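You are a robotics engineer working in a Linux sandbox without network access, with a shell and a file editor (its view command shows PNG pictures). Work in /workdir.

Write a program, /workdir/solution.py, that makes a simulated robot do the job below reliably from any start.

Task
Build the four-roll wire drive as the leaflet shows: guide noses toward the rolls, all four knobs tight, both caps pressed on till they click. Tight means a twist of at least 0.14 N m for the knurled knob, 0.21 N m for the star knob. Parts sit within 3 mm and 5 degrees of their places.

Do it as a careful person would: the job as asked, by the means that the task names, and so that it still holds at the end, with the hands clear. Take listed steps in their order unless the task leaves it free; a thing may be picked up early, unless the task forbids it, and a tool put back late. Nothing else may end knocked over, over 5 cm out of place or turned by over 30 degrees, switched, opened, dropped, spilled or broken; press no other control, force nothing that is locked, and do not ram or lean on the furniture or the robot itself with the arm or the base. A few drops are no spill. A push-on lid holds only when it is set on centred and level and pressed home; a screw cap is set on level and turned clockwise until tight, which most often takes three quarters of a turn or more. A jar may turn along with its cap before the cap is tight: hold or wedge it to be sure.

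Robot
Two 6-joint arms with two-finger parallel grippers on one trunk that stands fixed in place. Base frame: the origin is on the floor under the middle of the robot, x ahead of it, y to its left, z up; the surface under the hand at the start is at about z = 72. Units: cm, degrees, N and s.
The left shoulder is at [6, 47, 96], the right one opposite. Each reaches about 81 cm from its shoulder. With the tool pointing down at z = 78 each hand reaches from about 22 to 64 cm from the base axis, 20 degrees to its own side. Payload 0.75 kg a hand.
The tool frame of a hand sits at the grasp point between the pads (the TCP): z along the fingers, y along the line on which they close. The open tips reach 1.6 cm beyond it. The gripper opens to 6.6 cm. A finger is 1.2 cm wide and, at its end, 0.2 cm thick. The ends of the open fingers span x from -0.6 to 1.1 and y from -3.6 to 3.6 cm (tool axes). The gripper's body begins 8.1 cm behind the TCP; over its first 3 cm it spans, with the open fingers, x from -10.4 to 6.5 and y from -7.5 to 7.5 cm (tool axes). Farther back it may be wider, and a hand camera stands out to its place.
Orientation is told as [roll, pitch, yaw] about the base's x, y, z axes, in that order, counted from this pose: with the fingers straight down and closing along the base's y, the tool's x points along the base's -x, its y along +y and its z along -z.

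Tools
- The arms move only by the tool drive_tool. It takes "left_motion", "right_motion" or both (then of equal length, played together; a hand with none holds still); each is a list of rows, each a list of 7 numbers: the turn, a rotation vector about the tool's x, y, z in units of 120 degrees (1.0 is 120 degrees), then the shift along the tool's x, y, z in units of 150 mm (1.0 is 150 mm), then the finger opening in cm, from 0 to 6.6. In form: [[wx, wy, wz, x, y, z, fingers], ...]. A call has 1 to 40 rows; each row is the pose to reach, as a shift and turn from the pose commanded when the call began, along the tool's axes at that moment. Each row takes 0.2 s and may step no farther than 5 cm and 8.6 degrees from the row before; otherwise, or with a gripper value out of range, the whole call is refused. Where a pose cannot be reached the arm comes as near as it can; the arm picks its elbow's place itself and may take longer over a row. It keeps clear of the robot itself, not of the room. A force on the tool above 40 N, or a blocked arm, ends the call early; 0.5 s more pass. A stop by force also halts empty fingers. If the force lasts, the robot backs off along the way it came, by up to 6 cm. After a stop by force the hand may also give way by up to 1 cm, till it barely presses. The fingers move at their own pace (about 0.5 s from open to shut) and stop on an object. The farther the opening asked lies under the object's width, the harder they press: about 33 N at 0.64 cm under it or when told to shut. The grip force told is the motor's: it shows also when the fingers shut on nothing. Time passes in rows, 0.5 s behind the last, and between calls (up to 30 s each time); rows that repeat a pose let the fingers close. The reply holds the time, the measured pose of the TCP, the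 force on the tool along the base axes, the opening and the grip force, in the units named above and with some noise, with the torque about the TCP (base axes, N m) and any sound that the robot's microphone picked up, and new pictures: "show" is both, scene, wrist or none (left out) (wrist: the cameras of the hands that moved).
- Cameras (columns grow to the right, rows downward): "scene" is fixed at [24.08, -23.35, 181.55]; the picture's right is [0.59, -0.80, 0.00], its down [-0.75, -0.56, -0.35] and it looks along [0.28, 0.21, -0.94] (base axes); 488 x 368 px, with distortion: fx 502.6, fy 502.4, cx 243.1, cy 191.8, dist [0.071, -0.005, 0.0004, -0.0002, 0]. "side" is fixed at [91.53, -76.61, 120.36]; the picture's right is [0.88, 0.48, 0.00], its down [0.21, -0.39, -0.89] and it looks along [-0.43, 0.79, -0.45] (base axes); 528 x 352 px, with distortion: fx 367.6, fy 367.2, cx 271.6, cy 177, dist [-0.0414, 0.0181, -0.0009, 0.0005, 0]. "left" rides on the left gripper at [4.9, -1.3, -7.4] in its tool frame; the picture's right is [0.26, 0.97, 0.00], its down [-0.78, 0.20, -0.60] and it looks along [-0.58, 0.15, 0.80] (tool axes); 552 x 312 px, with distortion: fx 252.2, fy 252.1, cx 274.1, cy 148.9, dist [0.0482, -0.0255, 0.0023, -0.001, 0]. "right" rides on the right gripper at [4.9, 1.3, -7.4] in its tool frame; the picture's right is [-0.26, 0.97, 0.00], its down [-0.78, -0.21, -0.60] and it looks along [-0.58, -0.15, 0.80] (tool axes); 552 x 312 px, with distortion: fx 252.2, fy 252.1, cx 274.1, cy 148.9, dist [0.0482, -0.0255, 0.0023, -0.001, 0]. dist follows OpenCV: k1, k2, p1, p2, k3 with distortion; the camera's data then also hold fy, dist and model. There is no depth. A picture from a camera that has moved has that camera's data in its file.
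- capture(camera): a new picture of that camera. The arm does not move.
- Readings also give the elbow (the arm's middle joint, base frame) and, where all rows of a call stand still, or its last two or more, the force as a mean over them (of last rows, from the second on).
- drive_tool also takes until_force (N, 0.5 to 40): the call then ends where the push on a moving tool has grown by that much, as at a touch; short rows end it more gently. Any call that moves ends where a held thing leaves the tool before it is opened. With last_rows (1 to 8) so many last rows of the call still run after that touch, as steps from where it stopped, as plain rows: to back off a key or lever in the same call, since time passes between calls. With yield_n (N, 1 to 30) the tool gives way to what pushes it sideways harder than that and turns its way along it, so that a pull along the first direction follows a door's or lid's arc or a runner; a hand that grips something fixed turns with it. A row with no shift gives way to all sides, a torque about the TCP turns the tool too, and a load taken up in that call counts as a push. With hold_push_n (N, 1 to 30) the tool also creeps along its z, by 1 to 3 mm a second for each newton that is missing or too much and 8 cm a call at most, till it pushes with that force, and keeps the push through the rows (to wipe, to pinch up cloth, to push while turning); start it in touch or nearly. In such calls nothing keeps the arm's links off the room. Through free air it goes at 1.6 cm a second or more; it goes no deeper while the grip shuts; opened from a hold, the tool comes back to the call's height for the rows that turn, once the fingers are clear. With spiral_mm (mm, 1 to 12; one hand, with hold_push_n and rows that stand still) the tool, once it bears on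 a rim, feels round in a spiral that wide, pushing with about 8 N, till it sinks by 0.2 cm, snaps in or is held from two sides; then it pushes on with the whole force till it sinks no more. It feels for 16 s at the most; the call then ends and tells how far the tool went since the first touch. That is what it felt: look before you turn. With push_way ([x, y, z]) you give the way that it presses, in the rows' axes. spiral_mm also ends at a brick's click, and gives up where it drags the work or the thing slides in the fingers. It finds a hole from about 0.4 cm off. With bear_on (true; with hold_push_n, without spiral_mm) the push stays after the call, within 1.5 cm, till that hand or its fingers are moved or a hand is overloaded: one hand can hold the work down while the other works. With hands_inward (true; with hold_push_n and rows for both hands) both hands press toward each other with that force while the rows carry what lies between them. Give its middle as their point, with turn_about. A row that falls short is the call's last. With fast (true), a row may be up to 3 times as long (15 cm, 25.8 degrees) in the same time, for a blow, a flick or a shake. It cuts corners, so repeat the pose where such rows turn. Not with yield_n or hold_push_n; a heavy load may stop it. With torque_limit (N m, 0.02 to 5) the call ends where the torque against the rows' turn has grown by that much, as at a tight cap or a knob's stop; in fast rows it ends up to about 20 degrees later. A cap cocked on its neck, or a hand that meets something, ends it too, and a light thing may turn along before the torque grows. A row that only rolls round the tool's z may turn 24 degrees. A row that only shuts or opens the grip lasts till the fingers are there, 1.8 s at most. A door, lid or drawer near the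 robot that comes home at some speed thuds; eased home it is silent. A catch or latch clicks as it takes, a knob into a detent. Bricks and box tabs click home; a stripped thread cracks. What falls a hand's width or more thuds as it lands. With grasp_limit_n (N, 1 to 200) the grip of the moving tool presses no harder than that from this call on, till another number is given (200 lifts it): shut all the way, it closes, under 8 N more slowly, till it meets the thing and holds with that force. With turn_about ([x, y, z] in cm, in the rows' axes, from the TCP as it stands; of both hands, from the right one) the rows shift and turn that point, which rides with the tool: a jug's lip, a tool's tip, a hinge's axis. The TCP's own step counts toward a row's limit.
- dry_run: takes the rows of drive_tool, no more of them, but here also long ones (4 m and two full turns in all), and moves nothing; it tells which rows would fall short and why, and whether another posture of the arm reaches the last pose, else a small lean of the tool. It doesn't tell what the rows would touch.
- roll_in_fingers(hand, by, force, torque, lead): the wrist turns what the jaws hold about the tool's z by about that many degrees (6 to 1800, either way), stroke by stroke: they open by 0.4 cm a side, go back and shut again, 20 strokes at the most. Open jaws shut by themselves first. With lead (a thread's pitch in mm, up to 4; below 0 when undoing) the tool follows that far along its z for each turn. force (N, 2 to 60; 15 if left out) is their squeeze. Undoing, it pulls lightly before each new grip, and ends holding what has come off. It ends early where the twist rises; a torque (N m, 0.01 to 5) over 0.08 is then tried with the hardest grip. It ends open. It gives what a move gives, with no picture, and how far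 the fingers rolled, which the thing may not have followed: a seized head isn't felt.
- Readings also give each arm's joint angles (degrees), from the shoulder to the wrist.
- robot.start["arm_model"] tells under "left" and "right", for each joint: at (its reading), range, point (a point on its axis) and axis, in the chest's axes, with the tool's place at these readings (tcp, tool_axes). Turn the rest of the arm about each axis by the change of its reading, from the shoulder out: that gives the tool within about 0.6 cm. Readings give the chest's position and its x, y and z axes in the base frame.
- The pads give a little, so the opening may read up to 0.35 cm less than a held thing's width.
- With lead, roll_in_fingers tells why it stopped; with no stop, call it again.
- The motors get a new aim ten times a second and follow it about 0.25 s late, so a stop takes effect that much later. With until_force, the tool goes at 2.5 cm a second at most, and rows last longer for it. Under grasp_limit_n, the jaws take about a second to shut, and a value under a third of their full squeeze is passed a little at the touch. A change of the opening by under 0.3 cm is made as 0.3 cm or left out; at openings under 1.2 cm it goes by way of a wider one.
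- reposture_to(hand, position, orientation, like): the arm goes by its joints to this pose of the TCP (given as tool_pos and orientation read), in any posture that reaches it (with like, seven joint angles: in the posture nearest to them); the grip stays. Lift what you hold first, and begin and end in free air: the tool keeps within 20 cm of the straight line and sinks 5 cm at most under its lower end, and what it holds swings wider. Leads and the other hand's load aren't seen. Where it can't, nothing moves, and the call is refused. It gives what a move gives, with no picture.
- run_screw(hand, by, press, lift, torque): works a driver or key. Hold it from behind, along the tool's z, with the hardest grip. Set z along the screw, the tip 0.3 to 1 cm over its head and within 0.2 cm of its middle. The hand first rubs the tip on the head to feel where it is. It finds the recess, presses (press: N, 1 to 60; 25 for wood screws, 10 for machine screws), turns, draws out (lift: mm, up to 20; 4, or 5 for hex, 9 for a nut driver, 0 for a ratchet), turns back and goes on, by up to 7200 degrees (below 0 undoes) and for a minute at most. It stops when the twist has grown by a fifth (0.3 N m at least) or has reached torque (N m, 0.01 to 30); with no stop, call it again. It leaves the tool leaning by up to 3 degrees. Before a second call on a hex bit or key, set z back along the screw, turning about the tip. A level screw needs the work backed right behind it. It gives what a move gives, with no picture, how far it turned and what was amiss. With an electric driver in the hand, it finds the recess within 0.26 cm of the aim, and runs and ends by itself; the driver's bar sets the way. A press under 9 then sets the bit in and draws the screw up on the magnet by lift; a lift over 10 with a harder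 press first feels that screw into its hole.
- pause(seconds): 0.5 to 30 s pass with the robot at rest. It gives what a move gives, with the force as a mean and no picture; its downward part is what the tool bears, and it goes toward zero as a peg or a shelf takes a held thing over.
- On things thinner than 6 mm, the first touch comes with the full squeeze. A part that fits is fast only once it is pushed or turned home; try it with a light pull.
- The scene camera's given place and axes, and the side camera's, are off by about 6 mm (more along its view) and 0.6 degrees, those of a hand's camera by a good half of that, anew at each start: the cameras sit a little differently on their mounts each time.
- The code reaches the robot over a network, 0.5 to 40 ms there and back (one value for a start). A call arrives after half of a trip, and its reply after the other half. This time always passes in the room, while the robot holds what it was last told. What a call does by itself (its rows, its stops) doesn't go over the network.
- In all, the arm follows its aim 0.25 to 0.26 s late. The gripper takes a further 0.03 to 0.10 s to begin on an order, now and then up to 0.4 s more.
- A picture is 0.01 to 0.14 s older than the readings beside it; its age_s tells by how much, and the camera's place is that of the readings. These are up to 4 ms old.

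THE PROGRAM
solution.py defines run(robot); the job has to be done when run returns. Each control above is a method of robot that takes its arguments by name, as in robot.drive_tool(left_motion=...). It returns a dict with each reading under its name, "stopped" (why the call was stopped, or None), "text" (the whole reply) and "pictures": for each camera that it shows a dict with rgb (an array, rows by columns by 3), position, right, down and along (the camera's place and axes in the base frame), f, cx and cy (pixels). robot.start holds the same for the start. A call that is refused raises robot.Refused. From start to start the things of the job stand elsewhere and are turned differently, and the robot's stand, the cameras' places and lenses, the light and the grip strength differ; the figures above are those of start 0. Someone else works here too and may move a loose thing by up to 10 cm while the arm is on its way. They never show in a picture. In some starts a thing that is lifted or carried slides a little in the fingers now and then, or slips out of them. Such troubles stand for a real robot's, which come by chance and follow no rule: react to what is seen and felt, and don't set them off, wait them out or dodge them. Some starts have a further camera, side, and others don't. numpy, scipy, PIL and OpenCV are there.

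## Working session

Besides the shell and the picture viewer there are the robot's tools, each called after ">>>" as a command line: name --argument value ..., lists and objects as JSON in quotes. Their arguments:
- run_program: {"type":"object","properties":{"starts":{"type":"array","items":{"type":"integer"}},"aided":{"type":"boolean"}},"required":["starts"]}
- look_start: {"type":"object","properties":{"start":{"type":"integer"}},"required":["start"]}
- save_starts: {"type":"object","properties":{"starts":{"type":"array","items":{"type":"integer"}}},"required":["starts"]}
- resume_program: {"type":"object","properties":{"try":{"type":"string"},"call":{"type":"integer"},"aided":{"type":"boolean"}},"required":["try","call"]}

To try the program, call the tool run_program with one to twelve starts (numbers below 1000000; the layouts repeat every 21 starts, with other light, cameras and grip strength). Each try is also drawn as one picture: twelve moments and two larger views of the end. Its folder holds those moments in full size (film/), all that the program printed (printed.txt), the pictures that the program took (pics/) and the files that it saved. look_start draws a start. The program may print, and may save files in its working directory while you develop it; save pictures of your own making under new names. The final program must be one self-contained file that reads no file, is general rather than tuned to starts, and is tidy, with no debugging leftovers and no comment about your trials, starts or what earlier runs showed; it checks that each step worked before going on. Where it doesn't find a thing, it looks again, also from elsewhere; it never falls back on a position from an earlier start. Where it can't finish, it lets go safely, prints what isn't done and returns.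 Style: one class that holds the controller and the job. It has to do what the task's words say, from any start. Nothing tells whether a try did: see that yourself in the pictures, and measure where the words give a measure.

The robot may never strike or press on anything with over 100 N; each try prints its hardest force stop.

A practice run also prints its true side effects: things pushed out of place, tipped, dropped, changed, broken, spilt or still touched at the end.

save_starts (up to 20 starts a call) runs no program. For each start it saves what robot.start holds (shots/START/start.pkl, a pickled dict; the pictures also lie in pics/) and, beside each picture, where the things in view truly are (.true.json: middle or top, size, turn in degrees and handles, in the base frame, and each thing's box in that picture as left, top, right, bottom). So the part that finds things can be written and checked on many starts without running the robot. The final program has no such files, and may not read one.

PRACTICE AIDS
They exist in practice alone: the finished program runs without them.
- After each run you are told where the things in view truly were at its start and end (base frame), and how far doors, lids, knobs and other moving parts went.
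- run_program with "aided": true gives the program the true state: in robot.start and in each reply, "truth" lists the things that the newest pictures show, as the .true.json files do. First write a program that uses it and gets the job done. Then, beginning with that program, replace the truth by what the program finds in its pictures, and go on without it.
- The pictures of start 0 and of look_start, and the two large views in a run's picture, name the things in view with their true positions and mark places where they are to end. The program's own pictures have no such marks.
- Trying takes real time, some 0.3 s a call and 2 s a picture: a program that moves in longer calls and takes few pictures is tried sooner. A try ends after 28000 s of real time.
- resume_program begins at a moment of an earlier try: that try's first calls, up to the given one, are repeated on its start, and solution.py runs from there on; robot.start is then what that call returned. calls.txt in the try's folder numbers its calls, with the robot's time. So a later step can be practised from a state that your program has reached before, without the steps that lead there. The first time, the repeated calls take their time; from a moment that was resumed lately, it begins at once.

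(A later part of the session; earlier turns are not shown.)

```bash
cd /workdir && cat src/a_geom.py
```

```text
"""Builds the four-roll wire drive with two soft arms and their hand cameras."""
from collections import Counter
from types import SimpleNamespace

import cv2
import numpy as np
from scipy.optimize import least_squares
from scipy.spatial import ConvexHull
from scipy.spatial.distance import cdist
from scipy.spatial.transform import Rotation

DEG = np.pi / 180
UP = np.array([0, 0, 1.])
DOWN_AXES = np.diag([-1., 1, -1])
LINK_TO_TOOL = np.array([[0, 0, 1.], [0, 1, 0], [-1, 0, 0]])
TABLE = 72.


# ---------------------------------------------------------------- poses and arm kinematics

def about(axis, angle):
    """Rotation about the x, y or z axis (0, 1, 2)."""
    i, j = (axis + 1) % 3, (axis + 2) % 3
    R = np.eye(3)
    R[i, i] = R[j, j] = np.cos(angle)
    R[j, i] = np.sin(angle)
    R[i, j] = -R[j, i]
    return R


def pose(p=(0, 0, 0), R=None):
    T = np.eye(4)
    T[:3, 3] = p
    if R is not None:
        T[:3, :3] = R
    return T


def flat(x, y, z, yaw=0.):
    return pose((x, y, z), about(2, yaw))


def inv(T):
    return pose(-T[:3, :3].T @ T[:3, 3], T[:3, :3].T)


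def apply(T, X):
    return np.asarray(X, float) @ T[:3, :3].T + T[:3, 3]


def lifted(T, dz):
    return pose((0, 0, dz)) @ T


def step(d):
    """Pose of a six-vector: shift and rotation vector."""
    return pose(d[:3], Rotation.from_rotvec(d[3:]).as_matrix())


def gap(A, B):
    """Six-vector from pose A to pose B, in A's axes."""
    D = inv(A) @ B
    return np.r_[D[:3, 3], Rotation.from_matrix(D[:3, :3]).as_rotvec()]


def blend(A, B, t):
    return A @ step(gap(A, B) * t)


def yaw_of(T):
    return np.arctan2(T[1, 0] - T[0, 1], T[0, 0] + T[1, 1])


def wrap(angle, period=2 * np.pi):
    return (angle + period / 2) % period - period / 2


def hand_axes(heading, tilt):
    """Tool axes with the fingers closing level and leaning forward along the heading."""
    return about(2, heading) @ about(1, -tilt) @ DOWN_AXES


def heading_of(tool):
    return np.arctan2(-tool[0, 1], tool[1, 1])


def forward(arm, q, jacobian=False):
    """Tool pose for waist, shoulder, elbow, forearm roll, wrist pitch and tool roll."""
    R, p, axes, points = np.eye(3), arm.shoulder, [], []
    for axis, angle, length in zip((2, 1, 1, 0, 1, 0), q, arm.links):
        axes.append(R[:, axis])
        points.append(p)
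        R = R @ about(axis, angle)
        p = p + R[:, 0] * length
    T = pose(p, R @ LINK_TO_TOOL)
    if not jacobian:
        return T
    return T, np.vstack([np.cross(axes, p - np.array(points)).T, np.transpose(axes)])


def inverse(arm, T):
    """Elbow-up joint angles for a tool pose; out of reach, the elbow comes out straight."""
    _, upper, fore, _, _, hand = arm.links
    d = T[:3, 3] - hand * T[:3, 2] - arm.shoulder
    D = np.linalg.norm(d)
    waist = np.arctan2(d[1], d[0])
    elbow = np.arccos(np.clip((D * D - upper ** 2 - fore ** 2) / (2 * upper * fore), -1, 1))
    shoulder = -np.arcsin(d[2] / D) - np.arctan2(fore * np.sin(elbow), upper + fore * np.cos(elbow))
    M = (about(2, waist) @ about(1, shoulder + elbow)).T @ T[:3, :3] @ LINK_TO_TOOL.T
    return np.array([waist, shoulder, elbow, np.arctan2(M[1, 0], -M[2, 0]),
                     np.arccos(np.clip(M[0, 0], -1, 1)), np.arctan2(M[0, 1], M[0, 2])])


def tool_at(arm, q):
    """Where the tool truly is at the joint readings q."""
    return pose(arm.shift) @ forward(arm, q + arm.offset)


def joints_for(arm, T):
    """Joint readings at which the tool truly is at the pose T."""
    return inverse(arm, pose(-arm.shift) @ T) - arm.offset


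def reach_margin(q):
    """Degrees that the joints keep from their limits and from the wrist's singularity."""
    _, shoulder, elbow, roll, pitch, twist = q / DEG
    return min(-9.5 - shoulder, (elbow - 8) / 2, (pitch - 12) / 2, (120 - pitch) / 2, 150 - elbow,
               (150 - abs(roll)) / 4, (170 - abs(twist)) / 4)


def read_pose(reply, name):
    R = Rotation.from_euler('xyz', reply[name + '_orientation'], degrees=True).as_matrix()
    return pose(reply[name + '_tool_pos'], R @ DOWN_AXES)


def ease(n):
    t = np.arange(1, n + 1) / n
    return t * t * (3 - 2 * t)


def glide_in(n):
    """Even steps from 0 to 1, with the first and the last at half their length."""
    return np.minimum((np.arange(n) + .5) / (n - 1), 1)
```

```bash
cd /workdir && cat src/e_core.py
```

```text
# ---------------------------------------------------------------- the controller and the job

FRICTION = np.array([.28, .8, .27, .14, .08, .26]) * DEG
SAG = np.array([0, .025, .011, .031, .047, 0]) * DEG
GIVE = np.array([.4, .42, .8, .8, .8, .8]) * DEG  # of each joint, per N m
ARM_PRIOR = np.r_[np.array([1.2, .8, .8, 3, 3, 3]) * DEG, .8, .8, .4, spread((.3, .3, .6), .35)]
CALIBRATION_PRIOR = np.r_[3, 3, 3 * DEG, ARM_PRIOR, ARM_PRIOR]
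CARRY_HEIGHT = TABLE + PLATE_HEIGHT + 7.5
TRUNK_ROOM = 21.5  # a wrist keeps this far from the robot's own axis


class WireDrive:
    def __init__(self, robot):
        self.robot = robot
        self.reply = start = robot.start
        self.arms = [self.describe_arm(start, name, side) for name, side in (('left', 1), ('right', -1))]
        self.left, self.right = self.arms
        self.plate = self.plate_guess = self.leaflet = self.reference = None
        self.parts = []
        self.last_places = []
        self.surveyed = False
        self.sounds = ''
        self.sightings = []
        self.calibration = np.zeros(len(CALIBRATION_PRIOR))

    @staticmethod
    def describe_arm(start, name, side):
        model = start['arm_model'][name]
        points = np.array(model['point'] + [model['tcp']])
        upper, fore, hand = np.linalg.norm(points[[3, 5, 7]] - points[[1, 3, 5]], axis=1)
        arm = SimpleNamespace(name=name, side=side, shoulder=points[1] + start['chest position'],
                              links=(0, upper, fore, 0, 0, hand), offset=np.zeros(6), shift=np.zeros(3),
                              trim=np.zeros(6), way=np.zeros(6), friction=FRICTION.copy(), part=None, held=None,
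                              parked=False, grip=start[name + '_width'], width=start[name + '_width'])
        tool, view = read_pose(start, name), make_view(start['pictures'][name])
        arm.lens = {key: getattr(view, key) for key in ('focal', 'centre', 'dist', 'size')}
        arm.q = inverse(arm, tool)
        arm.command = arm.q - WireDrive.sag(arm, arm.q)
        arm.mount = arm.nominal_mount = inv(tool) @ view.T
        return arm

    # ------------------------------------------------------------ moving

    @staticmethod
    def sag(arm, q):
        """How far the joints come to rest beyond their command under the hand's weight."""
        T, J = forward(arm, q, True)
        return -SAG * (J[:3].T + np.cross(J[3:].T, -10 * T[:3, 2]))[:, 2]

    @staticmethod
    def tool(arm):
        return tool_at(arm, arm.q)

    def note(self, reply):
        self.reply = reply
        self.sounds += str(reply.get('heard') or '')
        for arm in self.arms:
            arm.q = inverse(arm, read_pose(reply, arm.name))
            arm.width = reply[arm.name + '_width']
            if arm.part:
                arm.part.T = self.tool(arm) @ arm.held

    def send(self, arm, commands, grips=None, **options):
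        """Play joint commands as drive_tool rows; False if the robot cut them short."""
        grips = [arm.grip] * len(commands) if grips is None else grips
        rows, last = [], arm.command
        for q, grip in zip(commands, grips):
            sweep = np.abs(forward(arm, last, True)[1] @ (q - last))
            n = int(max(np.linalg.norm(sweep[:3]) / 3.5, np.linalg.norm(sweep[3:]) / (7 * DEG),
                        np.abs(q - last).max() / (9 * DEG))) + 1
            rows += [(last + (q - last) * (i + 1) / n, grip) for i in range(n)]
            last = q
        while rows:
            batch, rows = rows[:40], rows[40:]
            origin = forward(arm, arm.command)
            motion = [[*map(float, np.roll(gap(origin, forward(arm, q)), 3) / np.repeat([120 * DEG, 15], 3)),
                       float(np.clip(grip, 0, 6.6))] for q, grip in batch]
            extra = {key: value for key, value in options.items() if key != 'show' or not rows}
            self.note(self.robot.drive_tool(**{arm.name + '_motion': motion}, **extra))
            arm.command, arm.grip = batch[-1]
            cut = self.reply['stopped'] or 'out of reach' in self.reply['text'] or 'hold_push_n' in options
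            if cut:
                arm.command, arm.way, arm.trim = arm.q - self.sag(arm, arm.q), np.zeros(6), np.zeros(6)
            if arm.part and arm.width < .4:
                part, arm.part = arm.part, None
                self.forget(part)
                raise RuntimeError('it slipped out of the fingers')
            if cut:
                return False
        return True

    def aim(self, arm, q, way):
        """Command that brings the joints to the readings q when they arrive going that way."""
        return q - self.sag(arm, q) + arm.friction * way + arm.trim

    def follow(self, arm, path, grips=None, rest=0, **options):
        """Go through joint readings, leading each joint by its friction."""
        last, commands = arm.q, []
        for q in path:
            moving = np.abs(q - last) > .06 * DEG
            arm.way = np.where(moving, np.sign(q - last), arm.way)
            last = np.where(moving, q, last)
            commands.append(self.aim(arm, q, arm.way))
        if grips is not None:
            grips = list(np.broadcast_to(grips, len(path))) + [np.ravel(grips)[-1]] * rest
        return self.send(arm, commands + commands[-1:] * rest, grips, **options)

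    @staticmethod
    def straight(arm, start, goal, stride=1.):
        """Joint readings along a straight, eased line."""
        d = gap(start, goal)
        n = int(1.5 * max(np.linalg.norm(d[:3]) / stride, np.linalg.norm(d[3:]) / (5 * DEG))) + 1
        return [joints_for(arm, blend(start, goal, t)) for t in ease(n)]

    @staticmethod
    def curved(arm, start, goal):
        """Eased line in joint space, which keeps the wrist from folding, raised wherever it would dip."""
        ends = tool_at(arm, start), tool_at(arm, goal)
        n = int(1.5 * max(np.linalg.norm(gap(*ends)[:3]) / 3.3, np.abs(goal - start).max() / (8 * DEG))) + 2
        path = []
        for t in ease(n):
            q = start + (goal - start) * t
            p = tool_at(arm, q)[:3, 3]
            dip = max(0, ends[0][2, 3] * (1 - t) + ends[1][2, 3] * t - p[2])
            path.append(q - np.eye(6)[1] * dip / np.linalg.norm((p - arm.shoulder)[:2]))
        return path

    @staticmethod
    def learn(arm, path):
        """After a free move: book the miss of the joints that ran to the end on the command and on their friction."""
        miss = (arm.q - path[-1] - arm.trim).clip(-DEG, DEG)
        miss *= (path[-1] - path[max(-len(path), -5)]) * arm.way > .5 * DEG
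        arm.command = arm.command + .2 * miss
        arm.friction = (arm.friction - .1 * miss * arm.way).clip(.3 * FRICTION, 2 * FRICTION)

    def glide(self, arm, goal, stride=1., free=True, **options):
        path = self.straight(arm, self.tool(arm), goal, stride)
        done = self.follow(arm, path, **options)
        if done and free:
            self.learn(arm, path)
        return done

    def travel(self, arm, goal, height=CARRY_HEIGHT, **options):
        """Up, across at a safe height and down."""
        start, arm.parked = self.tool(arm), False
        top = [lifted(T, max(0, height - T[2, 3])) for T in (start, goal)]
        path = self.straight(arm, start, top[0], 2.) if top[0][2, 3] > start[2, 3] + .3 else [arm.q]
        path += self.curved(arm, path[-1], joints_for(arm, top[1]))
        if top[1][2, 3] > goal[2, 3]:
            path += self.straight(arm, top[1], goal, 2.)
        arm.trim = np.zeros(6)
        done = self.follow(arm, path, **options)
        if done:
            self.learn(arm, path)
        return done

    def reach(self, arm, goal, **options):
        """Go straight to a pose where the way is clear, else over the top; a blocked hand rises and tries again."""
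        way = [blend(self.tool(arm), goal, t) for t in np.linspace(.1, .9, 9)]
        near = np.linalg.norm(gap(way[0], way[-1])[:3]) < 12 and np.abs(joints_for(arm, goal) - arm.q).max() < 60 * DEG
        if arm.part is None and near and self.clearance(arm, way, 6.6, self.obstacles()).min() > .3:
            done = self.glide(arm, goal, 2., **options)
        else:
            done = self.travel(arm, goal, **options)
        if not done and not self.travel(arm, goal, CARRY_HEIGHT + 4, **options):
            raise RuntimeError('the hand was stopped on its way')

    def hover(self, arm, goal, point, slack, tries=4):
        """Come down on a pose, each time from the same side of every joint, till a tool point is within the slack."""
        q = joints_for(arm, goal)
        above = joints_for(arm, lifted(goal, .8)) - q
        arm.way = np.where(np.abs(above) > .05 * DEG, -np.sign(above), 1)
        back = above - arm.way * (2 * arm.friction + np.array([.2, 0, .2, .3, .3, .3]) * DEG)
        for attempt in range(tries):
            command = self.aim(arm, q, arm.way)
            self.send(arm, [command + back * t for t in (1, 1, .6, .3, 0, 0)])
            miss = apply(self.tool(arm), point) - apply(goal, point)
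            say('   hover', miss)
            if np.hypot(*miss[:2]) < slack:
                break
            if attempt < tries - 1:
                arm.trim = arm.trim - (arm.q - q) * 1 / (attempt + 1.6)
        return miss

    def slide(self, arm, start, goal, n=4, sway=None, **options):
        """Shift the command as from one pose to another. Only idle joints and those that sway change their lead."""
        q = joints_for(arm, start)
        path = np.array([joints_for(arm, blend(start, goal, t)) for t in np.arange(1, n + 1) / n]) - q
        ways = np.tile(arm.way + np.sign(path[-1]) * (arm.way == 0) * (np.abs(path[-1]) > .05 * DEG), (n, 1))
        if sway is not None:
            path[:, 3:5] += sway
            ways[:, 3:5] = np.sign(np.diff(path[:, 3:5], axis=0, prepend=0))
        commands, arm.way = arm.command + path + arm.friction * (ways - arm.way), ways[-1]
        return self.send(arm, commands, **options)

    def fingers(self, arm, opening, **options):
        return self.send(arm, [arm.command] * 2, [opening] * 2, **options)

    def park(self, arm):
        if not arm.parked:
            self.travel(arm, pose((27, 38 * arm.side, 96), hand_axes(-10 * DEG * arm.side, 0)), 88.)
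        arm.parked = True

    def other(self, arm):
        return self.right if arm is self.left else self.left

    def make_room(self, arm):
        self.park(self.other(arm))

    # ------------------------------------------------------------ looking

    def look(self, arm, picture=None):
        """The hand camera's picture at its calibrated pose, with the fingers marked as blocking."""
        picture = picture or (self.reply.get('pictures') or {}).get(arm.name)
        if picture is None:
            picture = self.robot.capture(camera=arm.name)['pictures'][arm.name]
        view = make_view(picture)
        view.arm, view.opening = arm, arm.width
        view.q = inverse(arm, view.T @ inv(arm.nominal_mount))
        view.tool = tool_at(arm, view.q)
        view.T = view.tool @ arm.mount
        view.blockers = self.finger_solids(view.tool, arm.width)
        view.blockers += self.finger_solids(self.tool(self.other(arm)), self.other(arm).width)
        view.free = ~paint(view, [apply(view.tool, hull) for hull in finger_hulls(arm.width, .2)])
        return view

    @staticmethod
    def finger_solids(tool, opening, grow=.08):
        return [ConvexHull(apply(tool, hull)).equations for hull in finger_hulls(opening, grow)]

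    def fixtures(self, grow=0.):
        """The plate's body and the leaflet as convex solids."""
        solids = [block_planes(block, self.plate, grow) for block in PLATE_BLOCKS[:2]]
        return solids if self.leaflet is None else solids + [block_planes(LEAFLET_BLOCK, self.leaflet, grow + .5)]

    def solids(self, subject=None):
        """All known things but the subject, as convex solids."""
        solids = [block_planes(block, part.T, .04) for part in self.parts if part is not subject
                  for block in KINDS[part.kind].blocks]
        return solids if subject is None else solids + [solid @ inv(self.plate) for solid in PLATE_SOLIDS]

    def among(self, view, subject=None):
        """The view with all known things but its subject as further blockers."""
        return SimpleNamespace(**{**vars(view), 'blockers': view.blockers + self.solids(subject)})

    def set_calibration(self, x):
        self.calibration = x
        self.plate = pose((*x[:2], 0)) @ self.plate_guess @ flat(0, 0, 0, x[2])
        for arm, own in zip(self.arms, x[3:].reshape(2, -1)):
            arm.offset, arm.shift, arm.mount = own[:6], own[6:9], arm.nominal_mount @ step(own[9:])

    def calibrate(self):
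        """Joint offsets, arm bases, camera mounts and plate pose that explain all sightings."""
        def residuals(x):
            self.set_calibration(x)
            out = [x / CALIBRATION_PRIOR]
            for arm, q, seen, rows in self.sightings:
                expected = inv(arm.mount)
                if q is not None:
                    expected = expected @ inv(tool_at(arm, q)) @ self.plate
                r = rows[:, :6] @ gap(seen, expected) - rows[:, 6]
                out.append(r / (1 + r @ r / 100) ** .25)
            return np.hstack(out)
        self.set_calibration(least_squares(residuals, self.calibration, x_scale=CALIBRATION_PRIOR, max_nfev=15).x)

    def sight_fingers(self, views):
        """Find the open fingers in the brightest pixels of several views, in which they alone stay dark."""
        arm, model = views[0].arm, finger_model(views[0].opening)
        view = SimpleNamespace(**{**vars(views[0]), 'T': arm.mount, 'blockers': [], 'free': np.ones_like(views[0].free),
                                  'light': np.max([v.light for v in views], 0),
                                  'rgb': np.max([v.rgb for v in views], 0)})
        vars(view).pop('field', None)
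        guesses = [pose(arm.mount[:3, 2] * depth) for depth in np.arange(-1.4, 1.5, .2)]
        fit = best_fit([fit_pose([view], model, T, spread(.5, .6), (6, 4, 3, 2))
                        for T in search_pose(view, model, guesses, 30)[:4]])
        say('fingers', fit.share, sh(fit.T))
        if fit.share > .8:
            self.sightings.append((arm, None, inv(view.T) @ fit.T, condense(fit, np.diag(spread(.01, .1)))))
            self.calibrate()

    def sight_plate(self, view, doubt):
        """Find the plate in a view whose pose may be off by `doubt` degrees."""
        along, guesses = view.T[:3, 2], []
        middle = view.T[:3, 3] + 15 * along
        for roll in np.arange(-(doubt // 2), doubt // 2 + 1) * 2 * DEG:
            for depth in ((-1.6, 0, 1.6) if doubt > 4 else (-.7, 0, .7) if doubt > 1 else (0,)):
                guesses.append(step(np.r_[middle + depth * along, roll * along]) @ pose(-middle) @ self.plate)
        fit = best_fit([fit_pose([view], plate_model, T, spread(2, 5), (6, 4, 3, 2))
                        for T in search_pose(view, plate_model, guesses, int(8 * doubt))[:4]])
        say('plate', view.arm.name, round(fit.share, 2), fit.count)
        if fit.share < .7 or fit.count < 90:
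            return False
        eye = apply(inv(fit.T), view.T[:3, 3])
        errors = np.c_[np.diag(spread(.02, .1)), np.r_[eye * np.linalg.norm(eye) * 2e-4, 0, 0, 0]]
        self.sightings.append((view.arm, view.q, inv(view.T) @ fit.T, condense(fit, errors)))
        self.calibrate()
        return True

    # ------------------------------------------------------------ finding the plate

    @staticmethod
    def viewpoint(arm, target, heading, tilt, distance):
        """Tool pose whose camera sees the target between and beyond the fingers."""
        R = hand_axes(heading, tilt)
        return pose(target - R @ (arm.mount[:3, 3] * (1, 0, 1) + distance * np.array([-.5, 0, .87])), R)

    @staticmethod
    def bearing(arm, point):
        return np.arctan2(point[1] - arm.shoulder[1], point[0] - arm.shoulder[0])

    def scene(self):
        """The scene camera's view, with both hands out of its way."""
        for arm in self.arms:
            self.park(arm)
        return make_view(self.robot.capture(camera='scene')['pictures']['scene'])

    def guess_plate(self):
        """Rough place of the plate from the scene camera: the patch of its size that is greyer than the table."""
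        view = self.scene()
        xs, ys = np.arange(25, 85, .25), np.arange(-40, 40, .25)
        grid = np.stack([*np.meshgrid(xs, ys, indexing='ij'), np.full((len(xs), len(ys)), TABLE + PLATE_HEIGHT)], -1)
        image = np.log(sample(cv2.GaussianBlur(view.rgb, (0, 0), .6), project(view, grid)).clip(0) + 8)
        blue = image[..., 2] - image[..., :2].mean(2)
        grey = np.float32(np.abs(blue - np.median(blue[in_frame(view, grid)]) - .25) < .13) * in_frame(view, grid)
        score = 2 * cv2.blur(grey, (83, 75)) - cv2.blur(grey, (99, 91))
        i, j = np.unravel_index(score.argmax(), score.shape)
        return flat(xs[i] - PLATE_OUTLINE[:, 0].mean(), ys[j], TABLE + PLATE_HEIGHT)

    def calibrate_arm(self, arm):
        middle, found, views = apply(self.plate, (1, 0, 0)), 0, []
        for turn, tilt, distance in ((-25, 12, 24), (-45, 22, 17), (0, 0, 36), (32, 10, 30), (30, 33, 17),
                                     (0, 18, 16), (-15, 8, 30), (15, 20, 22), (-35, 15, 20), (0, 10, 25)):
            heading = self.bearing(arm, middle) - turn * DEG * arm.side
            poses = [self.viewpoint(arm, middle, heading, (tilt + extra) * DEG, distance) for extra in range(0, 25, 3)]
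            poses = [T for T in poses if reach_margin(joints_for(arm, T)) > 5 and T[2, 3] > middle[2] + 6]
            if not poses:
                continue
            self.travel(arm, poses[0], 0., rest=2, show='wrist')
            views.append(self.look(arm))
            found += self.sight_plate(views[-1], 8 if found == 0 else 4 if found < 3 else 2)
            if found == 6:
                break
        self.sight_fingers(views)
        return views if found >= 4 else []

    def set_up(self):
        """Find the plate, calibrate both arms on it and find the leaflet."""
        for _ in range(2):
            self.plate_guess, self.sightings, views = self.guess_plate(), [], []
            self.set_calibration(np.zeros(len(CALIBRATION_PRIOR)))
            for arm in self.arms:
                self.make_room(arm)
                views.append(self.calibrate_arm(arm))
            if all(views):
                views = sum(views, [])
                for view in views:
                    view.T = tool_at(view.arm, view.q) @ view.arm.mount
                self.leaflet = find_leaflet(views)
                return True
        return False
```

```bash
cd /workdir && sed -n 1,340p src/g_job.py
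```

```text
    # ------------------------------------------------------------ finding the parts

    def loose(self, name):
        return [part for part in self.parts if part.kind == name and not part.placed]

    def missing(self):
        return Counter(name for name, _ in STEPS) - Counter(part.kind for part in self.parts)

    def forget(self, part):
        self.parts = [other for other in self.parts if other is not part]
        self.last_places.append(part.T[:2, 3])

    def toned(self, view, subject=None):
        """The view with its tones, and with all known things but its subject masked."""
        view = self.among(view, subject)
        view.blockers += self.fixtures()
        read_tones(view)
        return view

    def survey_poses(self, cells):
        """Poses high over the table, each with its arm and the cells that its camera would see."""
        fixtures = self.fixtures(1.)
        for arm in self.arms:
            for x, y, tilt, turn in np.ndindex(4, 6, 2, 2):
                target = np.array([36 + 10 * x, (9 * y - 4) * arm.side, TABLE])
                T = self.viewpoint(arm, target, self.bearing(arm, target) * (.3 + .5 * turn), -14 * tilt * DEG, 30)
                if reach_margin(joints_for(arm, T)) > 6:
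                    view = SimpleNamespace(T=T @ arm.mount, **arm.lens)
                    eye = view.T[:3, 3]
                    steep = np.linalg.norm(cells - eye, axis=1) < 1.55 * (eye[2] - TABLE)
                    blocked = hidden(cells, eye, fixtures + self.finger_solids(T, 6.6, .6))
                    yield arm, T, in_frame(view, cells, 22) & steep & ~blocked

    def take_stock(self, clues, fallen):
        """Add the missing parts from the clues, those with the most support first."""
        middles = np.array([middle_of(name, T) for _, name, T in clues]).reshape(-1, 3)
        alike = (cdist(middles, middles) < 1.5) & np.equal.outer(*[[clue[1] for clue in clues]] * 2)
        scores = np.array([clue[0] for clue in clues])
        support = alike @ scores + scores
        for i in np.argsort(-support):
            _, name, T = clues[i]
            room = min(distance(apply(frame, (*middles[i, :2], TABLE + .3)), block)
                       for frame, blocks in self.obstacles() for block in blocks)
            if support[i] > .15 and name in self.missing() and room > .7 - .4 * fallen:
                self.parts.append(SimpleNamespace(kind=name, T=T, placed=False, fallen=fallen, support=support[i], nose=.5))

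    def survey(self):
        """Look over the table, always where least has been seen, until every part is accounted for.
        A part that has gone astray may have fallen over."""
        cells = np.array([(x, y, TABLE + 1) for x in range(24, 79, 2) for y in range(-58, 59, 2)])
        kinds, fallen, self.surveyed = self.missing(), self.surveyed, True
        need = np.exp(-(np.abs((cells[:, :2] - (52, 0)) / (24, 46)) ** 4).sum(1))
        for place in self.last_places:
            need += 20 * np.exp(-(np.linalg.norm(cells[:, :2] - place, axis=1) / 10) ** 2)
        poses, known, clues, arm = list(self.survey_poses(cells)), self.parts, [], self.right
        for _ in range(24):
            arm, T, seen = poses.pop(np.argmax([need[seen].sum() * (1 + .5 * (its is arm)) for its, _, seen in poses]))
            self.make_room(arm)
            self.travel(arm, T, 88., grips=6.6, rest=1, show='wrist')
            self.parts = list(known)
            clues += spot_parts(self.toned(self.look(arm)), kinds, fallen)
            need[seen] *= .2
            self.take_stock(clues, fallen)
            doubtful = [part.T[:2, 3] for part in self.parts[len(known):] if part.support < .35]
            say('survey', arm.name, T[:3, 3], len(self.parts), np.array([p.support for p in self.parts[len(known):]]))
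            if not self.missing():
                if not doubtful:
                    break
                for place in doubtful:
                    need += 3 * np.exp(-(np.linalg.norm(cells[:, :2] - place, axis=1) / 4) ** 2)

    def changed_places(self):
        """Where the scene has changed since the step began, nearest to the latest loss first. Each change is
        given by the places that it may stand for: on the plate, on the table, or both."""
        view, found = self.scene(), []
        view.T = pose(self.plate[:3, 3] - self.plate_guess[:3, 3]) @ view.T
        for pixel in changes(self.reference, view):
            high, low = (on_level(view, pixel, z + 1.1)[0] for z in (self.plate[2, 3], TABLE))
            outside = distance(apply(inv(self.plate), high) - 3.5 * UP, PLATE_BLOCKS[0])
            if outside < 25 and low[0] > 24:
                found.append([place for place, likely in ((high, outside < 1.5), (low, outside > -1.5)) if likely])
        loss = self.last_places[-1] if self.last_places else self.plate[:2, 3]
        return sorted(found, key=lambda places: np.linalg.norm(places[0][:2] - loss))

    def account_for_parts(self, name):
        """Find the missing parts. A lost one of this kind is sought on the plate, then all over the table,
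        and last among other things, wherever the scene has changed."""
        changed = self.changed_places() if self.surveyed and name in self.missing() else []
        for places in [places for places in changed if places[0][2] > self.plate[2, 3]]:
            self.rescue(name, places)
        if self.missing():
            self.survey()
        for places in [places for places in changed if places[0][2] < self.plate[2, 3]][:3]:
            self.rescue(name, places)
        self.last_places = []

    def find_part(self, part, views, reach, turns=(0,)):
        """Fit a part near where it is thought to stand, searching in the last of the views."""
        views, name, fits = [self.among(view, part) for view in views], part.kind, []
        guesses = [turned(name, part.T, turn * DEG) for turn in turns]
        for T in search_pose(views[-1], part_model(name), guesses, reach)[:3]:
            fits.append(fit_resting(views, name, T, .2, (5, 3, 2), at_rest(name, lifted(T, part.T[2, 3] - T[2, 3]))))
        return best_fit(fits)

    def overlook(self, arm, part, headings, steepest=-6):
        """Look at a part from near by: steeply, and from the first of the headings that the arm can take."""
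        middle, obstacles = part.T[:3, 3] + part.T[:3, 2], self.obstacles()
        poses = [self.viewpoint(arm, middle, heading, tilt * DEG, distance)
                 for heading in headings for tilt in range(steepest, 49, 6) for distance in (16, 19)]
        merits = self.rate(arm, poses, 6.6, obstacles)
        self.make_room(arm)
        self.reach(arm, poses[np.argmax(np.minimum(merits, .6))], grips=6.6, show='wrist')
        return self.look(arm)

    def examine(self, part):
        """Tell how a part lies that may have fallen over, looking from more sides while that is unclear."""
        name, arm = part.kind, self.left if part.T[1, 3] > 0 else self.right
        poses = list(rest_poses(name, middle_of(name, part.T), True))
        axes, scores = np.array([T[:3, 2] for T in poses]), np.zeros(len(poses))
        for count, side in enumerate((-45, 45, 0, -80, 80)):
            headings = self.bearing(arm, part.T[:3, 3]) + side * DEG * np.array([1, .7, .4])
            view = self.toned(self.overlook(arm, part, headings, 18 if count > 1 else -6), part)
            fits = [weigh_pose(view, name, T) for T in poses]
            scores += [fit.score for fit in fits]
            best = scores.argmax()
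            lead = scores[best] - scores[axes @ axes[best] < .75].max()
            say('examine', name, axes[best], 'lead %.2f share %.2f like %.2f' % (lead, fits[best].share, fits[best].like), truth_of(self, part))
            if count and lead > .25:
                break
        if scores[best] < .6 * (count + 1):
            self.parts = [other for other in self.parts if other.placed]
            raise RuntimeError('it is not where it was seen')
        part.T, part.fallen = fits[best].T, False

    def inspect(self, plan):
        """Find the plan's part from near by, and a guide's nose, if need be from other sides; returns the view."""
        arm, part = plan.arm, plan.part
        turns = range(-30, 31, 6) if KINDS[part.kind].period or part.kind == 'star' or not upright(part.T) else (0,)
        for sides in ((0,), (60, -60, 30, -30), (-60, 60, -30, 30)):
            view = self.overlook(arm, part, heading_of(plan.pick) + np.multiply(sides, DEG))
            fit = best_fit([self.find_part(part, [view], 40, np.add(turns, half))
                            for half in ((0, 180) if part.kind == 'arm' else (0,))])
            toned = self.toned(view, part)
            like = likeness(toned, part.kind, fit.T)[0]
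            say('first', round(fit.share, 2), fit.count, round(like, 2), sh(inv(part.T) @ fit.T))
            if fit.share < .5 or like < .03:
                self.forget(part)
                raise RuntimeError('it is not where it was seen')
            part.T, end = fit.T, upright(fit.T) and NOSE.get(part.kind)
            if end:
                part.nose += nose_sign(toned, part.T, end) - nose_sign(toned, part.T, -end)
                say('nose %.2f' % part.nose)
                if part.nose < 0:
                    part.T, part.nose = turned(part.kind, part.T, np.pi), -part.nose
            if not end or part.nose > 1.2:
                break
        return view

    # ------------------------------------------------------------ picking up

    def pick(self, plan, first):
        arm, part = plan.arm, plan.part
        planned, opening = part.T, plan.width + 1.4 + 2.2 * abs(plan.skew)
        self.reach(arm, lifted(plan.pick, headroom(part, plan.pick) + .6), grips=opening, show='wrist')
        second = self.look(arm)
        fit = fit_resting([self.among(view, part) for view in (first, second)], part.kind, part.T, .3, (6, 4, 3, 2))
        say('second', round(fit.share, 2), fit.count, sh(inv(part.T) @ fit.T))
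        if fit.share < .65:  # where the two views disagree, the nearer one counts
            alone = self.find_part(part, [second], 16)
            say('alone', round(alone.share, 2), alone.count, sh(inv(part.T) @ alone.T))
            fit = alone if alone.share > .82 else fit
        if fit.share < .5:
            raise RuntimeError('it is not seen between the fingers')
        part.T, round_ = fit.T, not KINDS[part.kind].period and abs(fit.T[2, 2]) > .9
        goal = (pose(part.T[:3, 3] - planned[:3, 3]) if round_ else part.T @ inv(planned)) @ plan.pick
        arm.square, self.sounds = inv(goal) @ part.T @ flat(0, 0, 0, plan.skew), ''
        self.grip(arm, part, goal, plan.width, 2.2 * abs(plan.skew))

    def grip(self, arm, part, goal, width, slack=0.):
        """Bring the open fingers down to a pose beside a part and shut them on it."""
        above, opening = lifted(goal, headroom(part, goal) + .4), arm.grip
        miss = self.hover(arm, above, arm.square[:3, 3], .12, 3)
        self.slide(arm, lifted(above, miss[2]), goal, 6)
        say('down miss', self.tool(arm)[:3, 3] - goal[:3, 3])
        if self.tool(arm)[2, 3] > goal[2, 3] + .45:
            raise RuntimeError('the fingers did not get down beside it')
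        self.fingers(arm, 0)
        say('width', arm.width, self.reply[arm.name + '_finger_force'], self.tool(arm)[:3, 3] - goal[:3, 3])
        if not -.45 < arm.width - width < .25 + slack:
            self.fingers(arm, opening)
            raise RuntimeError('the grip has the wrong width')
        arm.part, arm.held = part, self.between_pads(arm, inv(self.tool(arm)) @ part.T)

    def rescue(self, name, places):
        """If a missing part of this kind lies near one of the places, in whatever way, set it on a free spot."""
        middle = np.mean(places, 0)
        arms = [arm for arm in self.arms if np.linalg.norm((middle - arm.shoulder)[:2]) < 78]
        if name not in self.missing() or not arms:
            return
        part = SimpleNamespace(kind=name, T=pose(middle - UP), placed=False, fallen=True, nose=.5)
        self.stage = 'rescue ' + name
        views = [self.anchor(self.overlook(arm, part, self.bearing(arm, middle) + side * DEG * np.array([1, .7, .4])))
                 for arm in arms for side in (-40, 0, 40)]
        fit = fit_stray([self.among(view, part) for view in views], name, places, self.obstacles())
        part.T = fit.T
        say('stray', name, '%.2f' % fit.overall, middle_of(name, fit.T), fit.T[:3, 2], truth_of(self, part))
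        if fit.overall < .63:
            return
        plan = self.plan_tip(part)
        say('rescue merit %.2f' % plan.merit)
        if plan.merit < -.8:
            raise LookupError('it has fallen where no hand can get at it')
        self.make_room(plan.arm)
        self.reach(plan.arm, lifted(plan.pick, headroom(part, plan.pick) + .6), grips=plan.width + 1.1)
        plan.arm.square = inv(plan.pick) @ part.T
        self.grip(plan.arm, part, plan.pick, plan.width)
        self.parts.append(part)
        self.put_down(plan.arm, [plan.goal])

    def fetch(self, name, goal):
        """Take a part of this kind in a grip that suits the goal, by way of the table if need be."""
        for _ in range(9):
            if self.last_places or not self.loose(name):
                self.account_for_parts(name)
            if not self.loose(name):
                self.parts = [part for part in self.parts if part.placed]
                raise LookupError('it is nowhere to be seen')
            for part in self.loose(name):
                if part.fallen:
                    self.examine(part)
            rough = self.plan_leg(name, goal)
            self.stage = 'pick ' + name
            view = self.inspect(rough)
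            plan = self.plan_move(rough.part, rough.goal, [rough.arm])
            say('plan', rough.part.kind, rough.arm.name, 'relay' * (rough.goal is not goal), 'tip' * (not upright(rough.part.T)), '%.2f %.2f' % (rough.merit, plan.merit))
            if plan.merit > min(rough.merit - .2, .3):
                self.pick(plan, view)
                if plan.goal is goal:
                    return plan.arm
                self.stage = 'relay ' + name
                plan.part.fallen = not upright(plan.part.T)
                self.put_down(plan.arm, [plan.goal])
        raise RuntimeError('no grip suits its place')

    @staticmethod
    def between_pads(arm, held):
        """A pose in the hand as the pads allow it: centred between them and pivoted only about their axis."""
        turn = held[:3, :3] @ arm.square[:3, :3].T
        return pose((held[0, 3], arm.square[1, 3], held[2, 3]),
                    about(1, np.arctan2(turn[0, 2] - turn[2, 0], turn[0, 0] + turn[2, 2])) @ arm.square[:3, :3])

    @staticmethod
    def hold_errors(arm):
        """The ways in which the held part may lie off its pose in the hand, as columns in its own axes."""
        name, across = arm.part.kind, arm.held[1, :3] * (1, 1, 0)
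        axes, pad = np.c_[np.cross(across, UP), across, UP], UP * (KINDS[name].low + .4)
        ways = np.block([[axes, np.cross(pad, axes.T).T], [0 * axes, axes]])
        return ways * spread((.25, .04, .25), (.6, 3, .5 if name in GUIDES else 4))

    # ------------------------------------------------------------ lining up

    def side_view(self, worker):
        """Pose from which the free hand's camera best sees the held part across the working camera's view."""
        arm, tool, part = self.other(worker), self.tool(worker), worker.part
        point = part.T[:3, 3]
        own = (tool @ worker.mount)[:2, 3] - point[:2]
        busy = np.vstack([apply(lifted(tool, dz), hand_points(worker.width, worker.side)[0]) for dz in (0, -3)])
        solids = self.finger_solids(tool, worker.width) + self.solids(part)
        poses = [self.viewpoint(arm, point, self.bearing(arm, point) + turn * DEG, tilt * DEG, distance)
                 for turn in range(-45, 46, 15) for tilt in (32, 42) for distance in (20, 23, 26, 30)]
        best = None, 0
        for T, merit in zip(poses, self.rate(arm, poses, 6.6, self.obstacles())):
            if merit > .4 and cdist(apply(T, hand_points(6.6, arm.side)[0]), busy).min() > 3.5:
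                eye = (T @ arm.mount)[:3, 3]
                way = eye - point
                across = abs(own[0] * way[1] - own[1] * way[0]) / np.linalg.norm(own) / np.linalg.norm(way)
                E, own_solids = part_edges(part.kind, apply(inv(part.T), eye))
                E = E[~hidden(E[:, :3], apply(inv(part.T), eye), own_solids)]
                worth = across * (~hidden(apply(part.T, E[:, :3]), eye, solids)).sum() ** .5 / np.linalg.norm(way)
                if worth > best[1]:
                    best = T, worth
        return best[0]

    def anchor(self, view):
        """Correct a view's pose by the plate in it."""
        fit = fit_pose([self.among(view)], plate_model, self.plate, spread(.1, .2), (4, 3, 2))
        say('plate', view.arm.name, round(fit.share, 2), fit.count, sh(inv(self.plate) @ fit.T))
        if fit.share > .6:
            view.T = self.plate @ inv(fit.T) @ view.T
        return view

    def both_views(self, arm):
        """Pictures of the free hand's camera, brought to the side if it can be, and of the working hand's."""
        other = self.other(arm)
        side = self.side_view(arm) if other.parked and arm.part else None
        if side is not None:
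            self.travel(other, side, grips=6.6, rest=1, show='wrist')
        return [self.anchor(self.look(one)) for one in (other, arm) if not one.parked]

    def measure_hold(self, arm, views, suspect):
        """See how the part lies in the hand, searching wider if it may have slid."""
        part, errors, model = arm.part, self.hold_errors(arm), part_model(arm.part.kind)
        hand, tool = views[-1].T @ inv(arm.mount), views[-1].tool
        guess, prior = hand @ arm.held, hand @ self.between_pads(arm, arm.held)
        views = [self.among(view, part) for view in views]
        fit = fit_pose(views, model, guess, errors, (7, 5, 3, 2), prior)
        say('hold', round(fit.share, 2), fit.count, sh(inv(guess) @ fit.T), sh(inv(tool) @ fit.T)[:3])
        if fit.share < (.8 if suspect else .66):
            shifts = np.linspace(-2.4, 2.4, 5)
            starts = [prior @ step(errors @ (x, 0, z, 0, pivot, 0)) for x in shifts for z in shifts for pivot in (-4, 0, 4)]
            wide = best_fit([fit_pose(views, model, T, errors, (5, 3, 2)) for T in starts])
            say('wide', round(wide.share, 2), wide.count, sh(inv(guess) @ wide.T))
            fit = wide if wide.share > max(fit.share + .12, .66) else fit
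        if fit.share > .5:
            arm.held, part.T = inv(tool) @ fit.T, fit.T
        return fit.share > .5

    def on_axle(self, seat, name, views):
        """The seat of a part that goes on a pressure arm's axle, moved to where that axle is seen."""
        base = min((part for part in self.parts if part.kind == name), key=lambda p: np.linalg.norm(gap(seat, p.T)[:3]))
        fit = fit_pose([self.among(view, base) for view in views], part_model(name), base.T,
                       spread((.1, .15, .03), (.2, .2, 2)), (4, 3, 2))
        say('base', round(fit.share, 2), fit.count, sh(inv(base.T) @ fit.T))
        if fit.share > .6:
            base.T = flat(*fit.T[:2, 3], base.T[2, 3], yaw_of(fit.T))
        return pose(np.r_[base.T[:2, 3] - seat[:2, 3], 0]) @ seat

    # ------------------------------------------------------------ setting down

    @staticmethod
    def height(arm, seat):
        return arm.part.T[2, 3] - seat[2, 3]

    def lower(self, arm, seat, depth=0.):
        """Lower the held part toward its seat in short steps until it is there or stops; its height is returned."""
        goal = seat @ inv(arm.held)
        while True:
            before = self.height(arm, seat)
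            after = max(before - .5, depth - .3)
```

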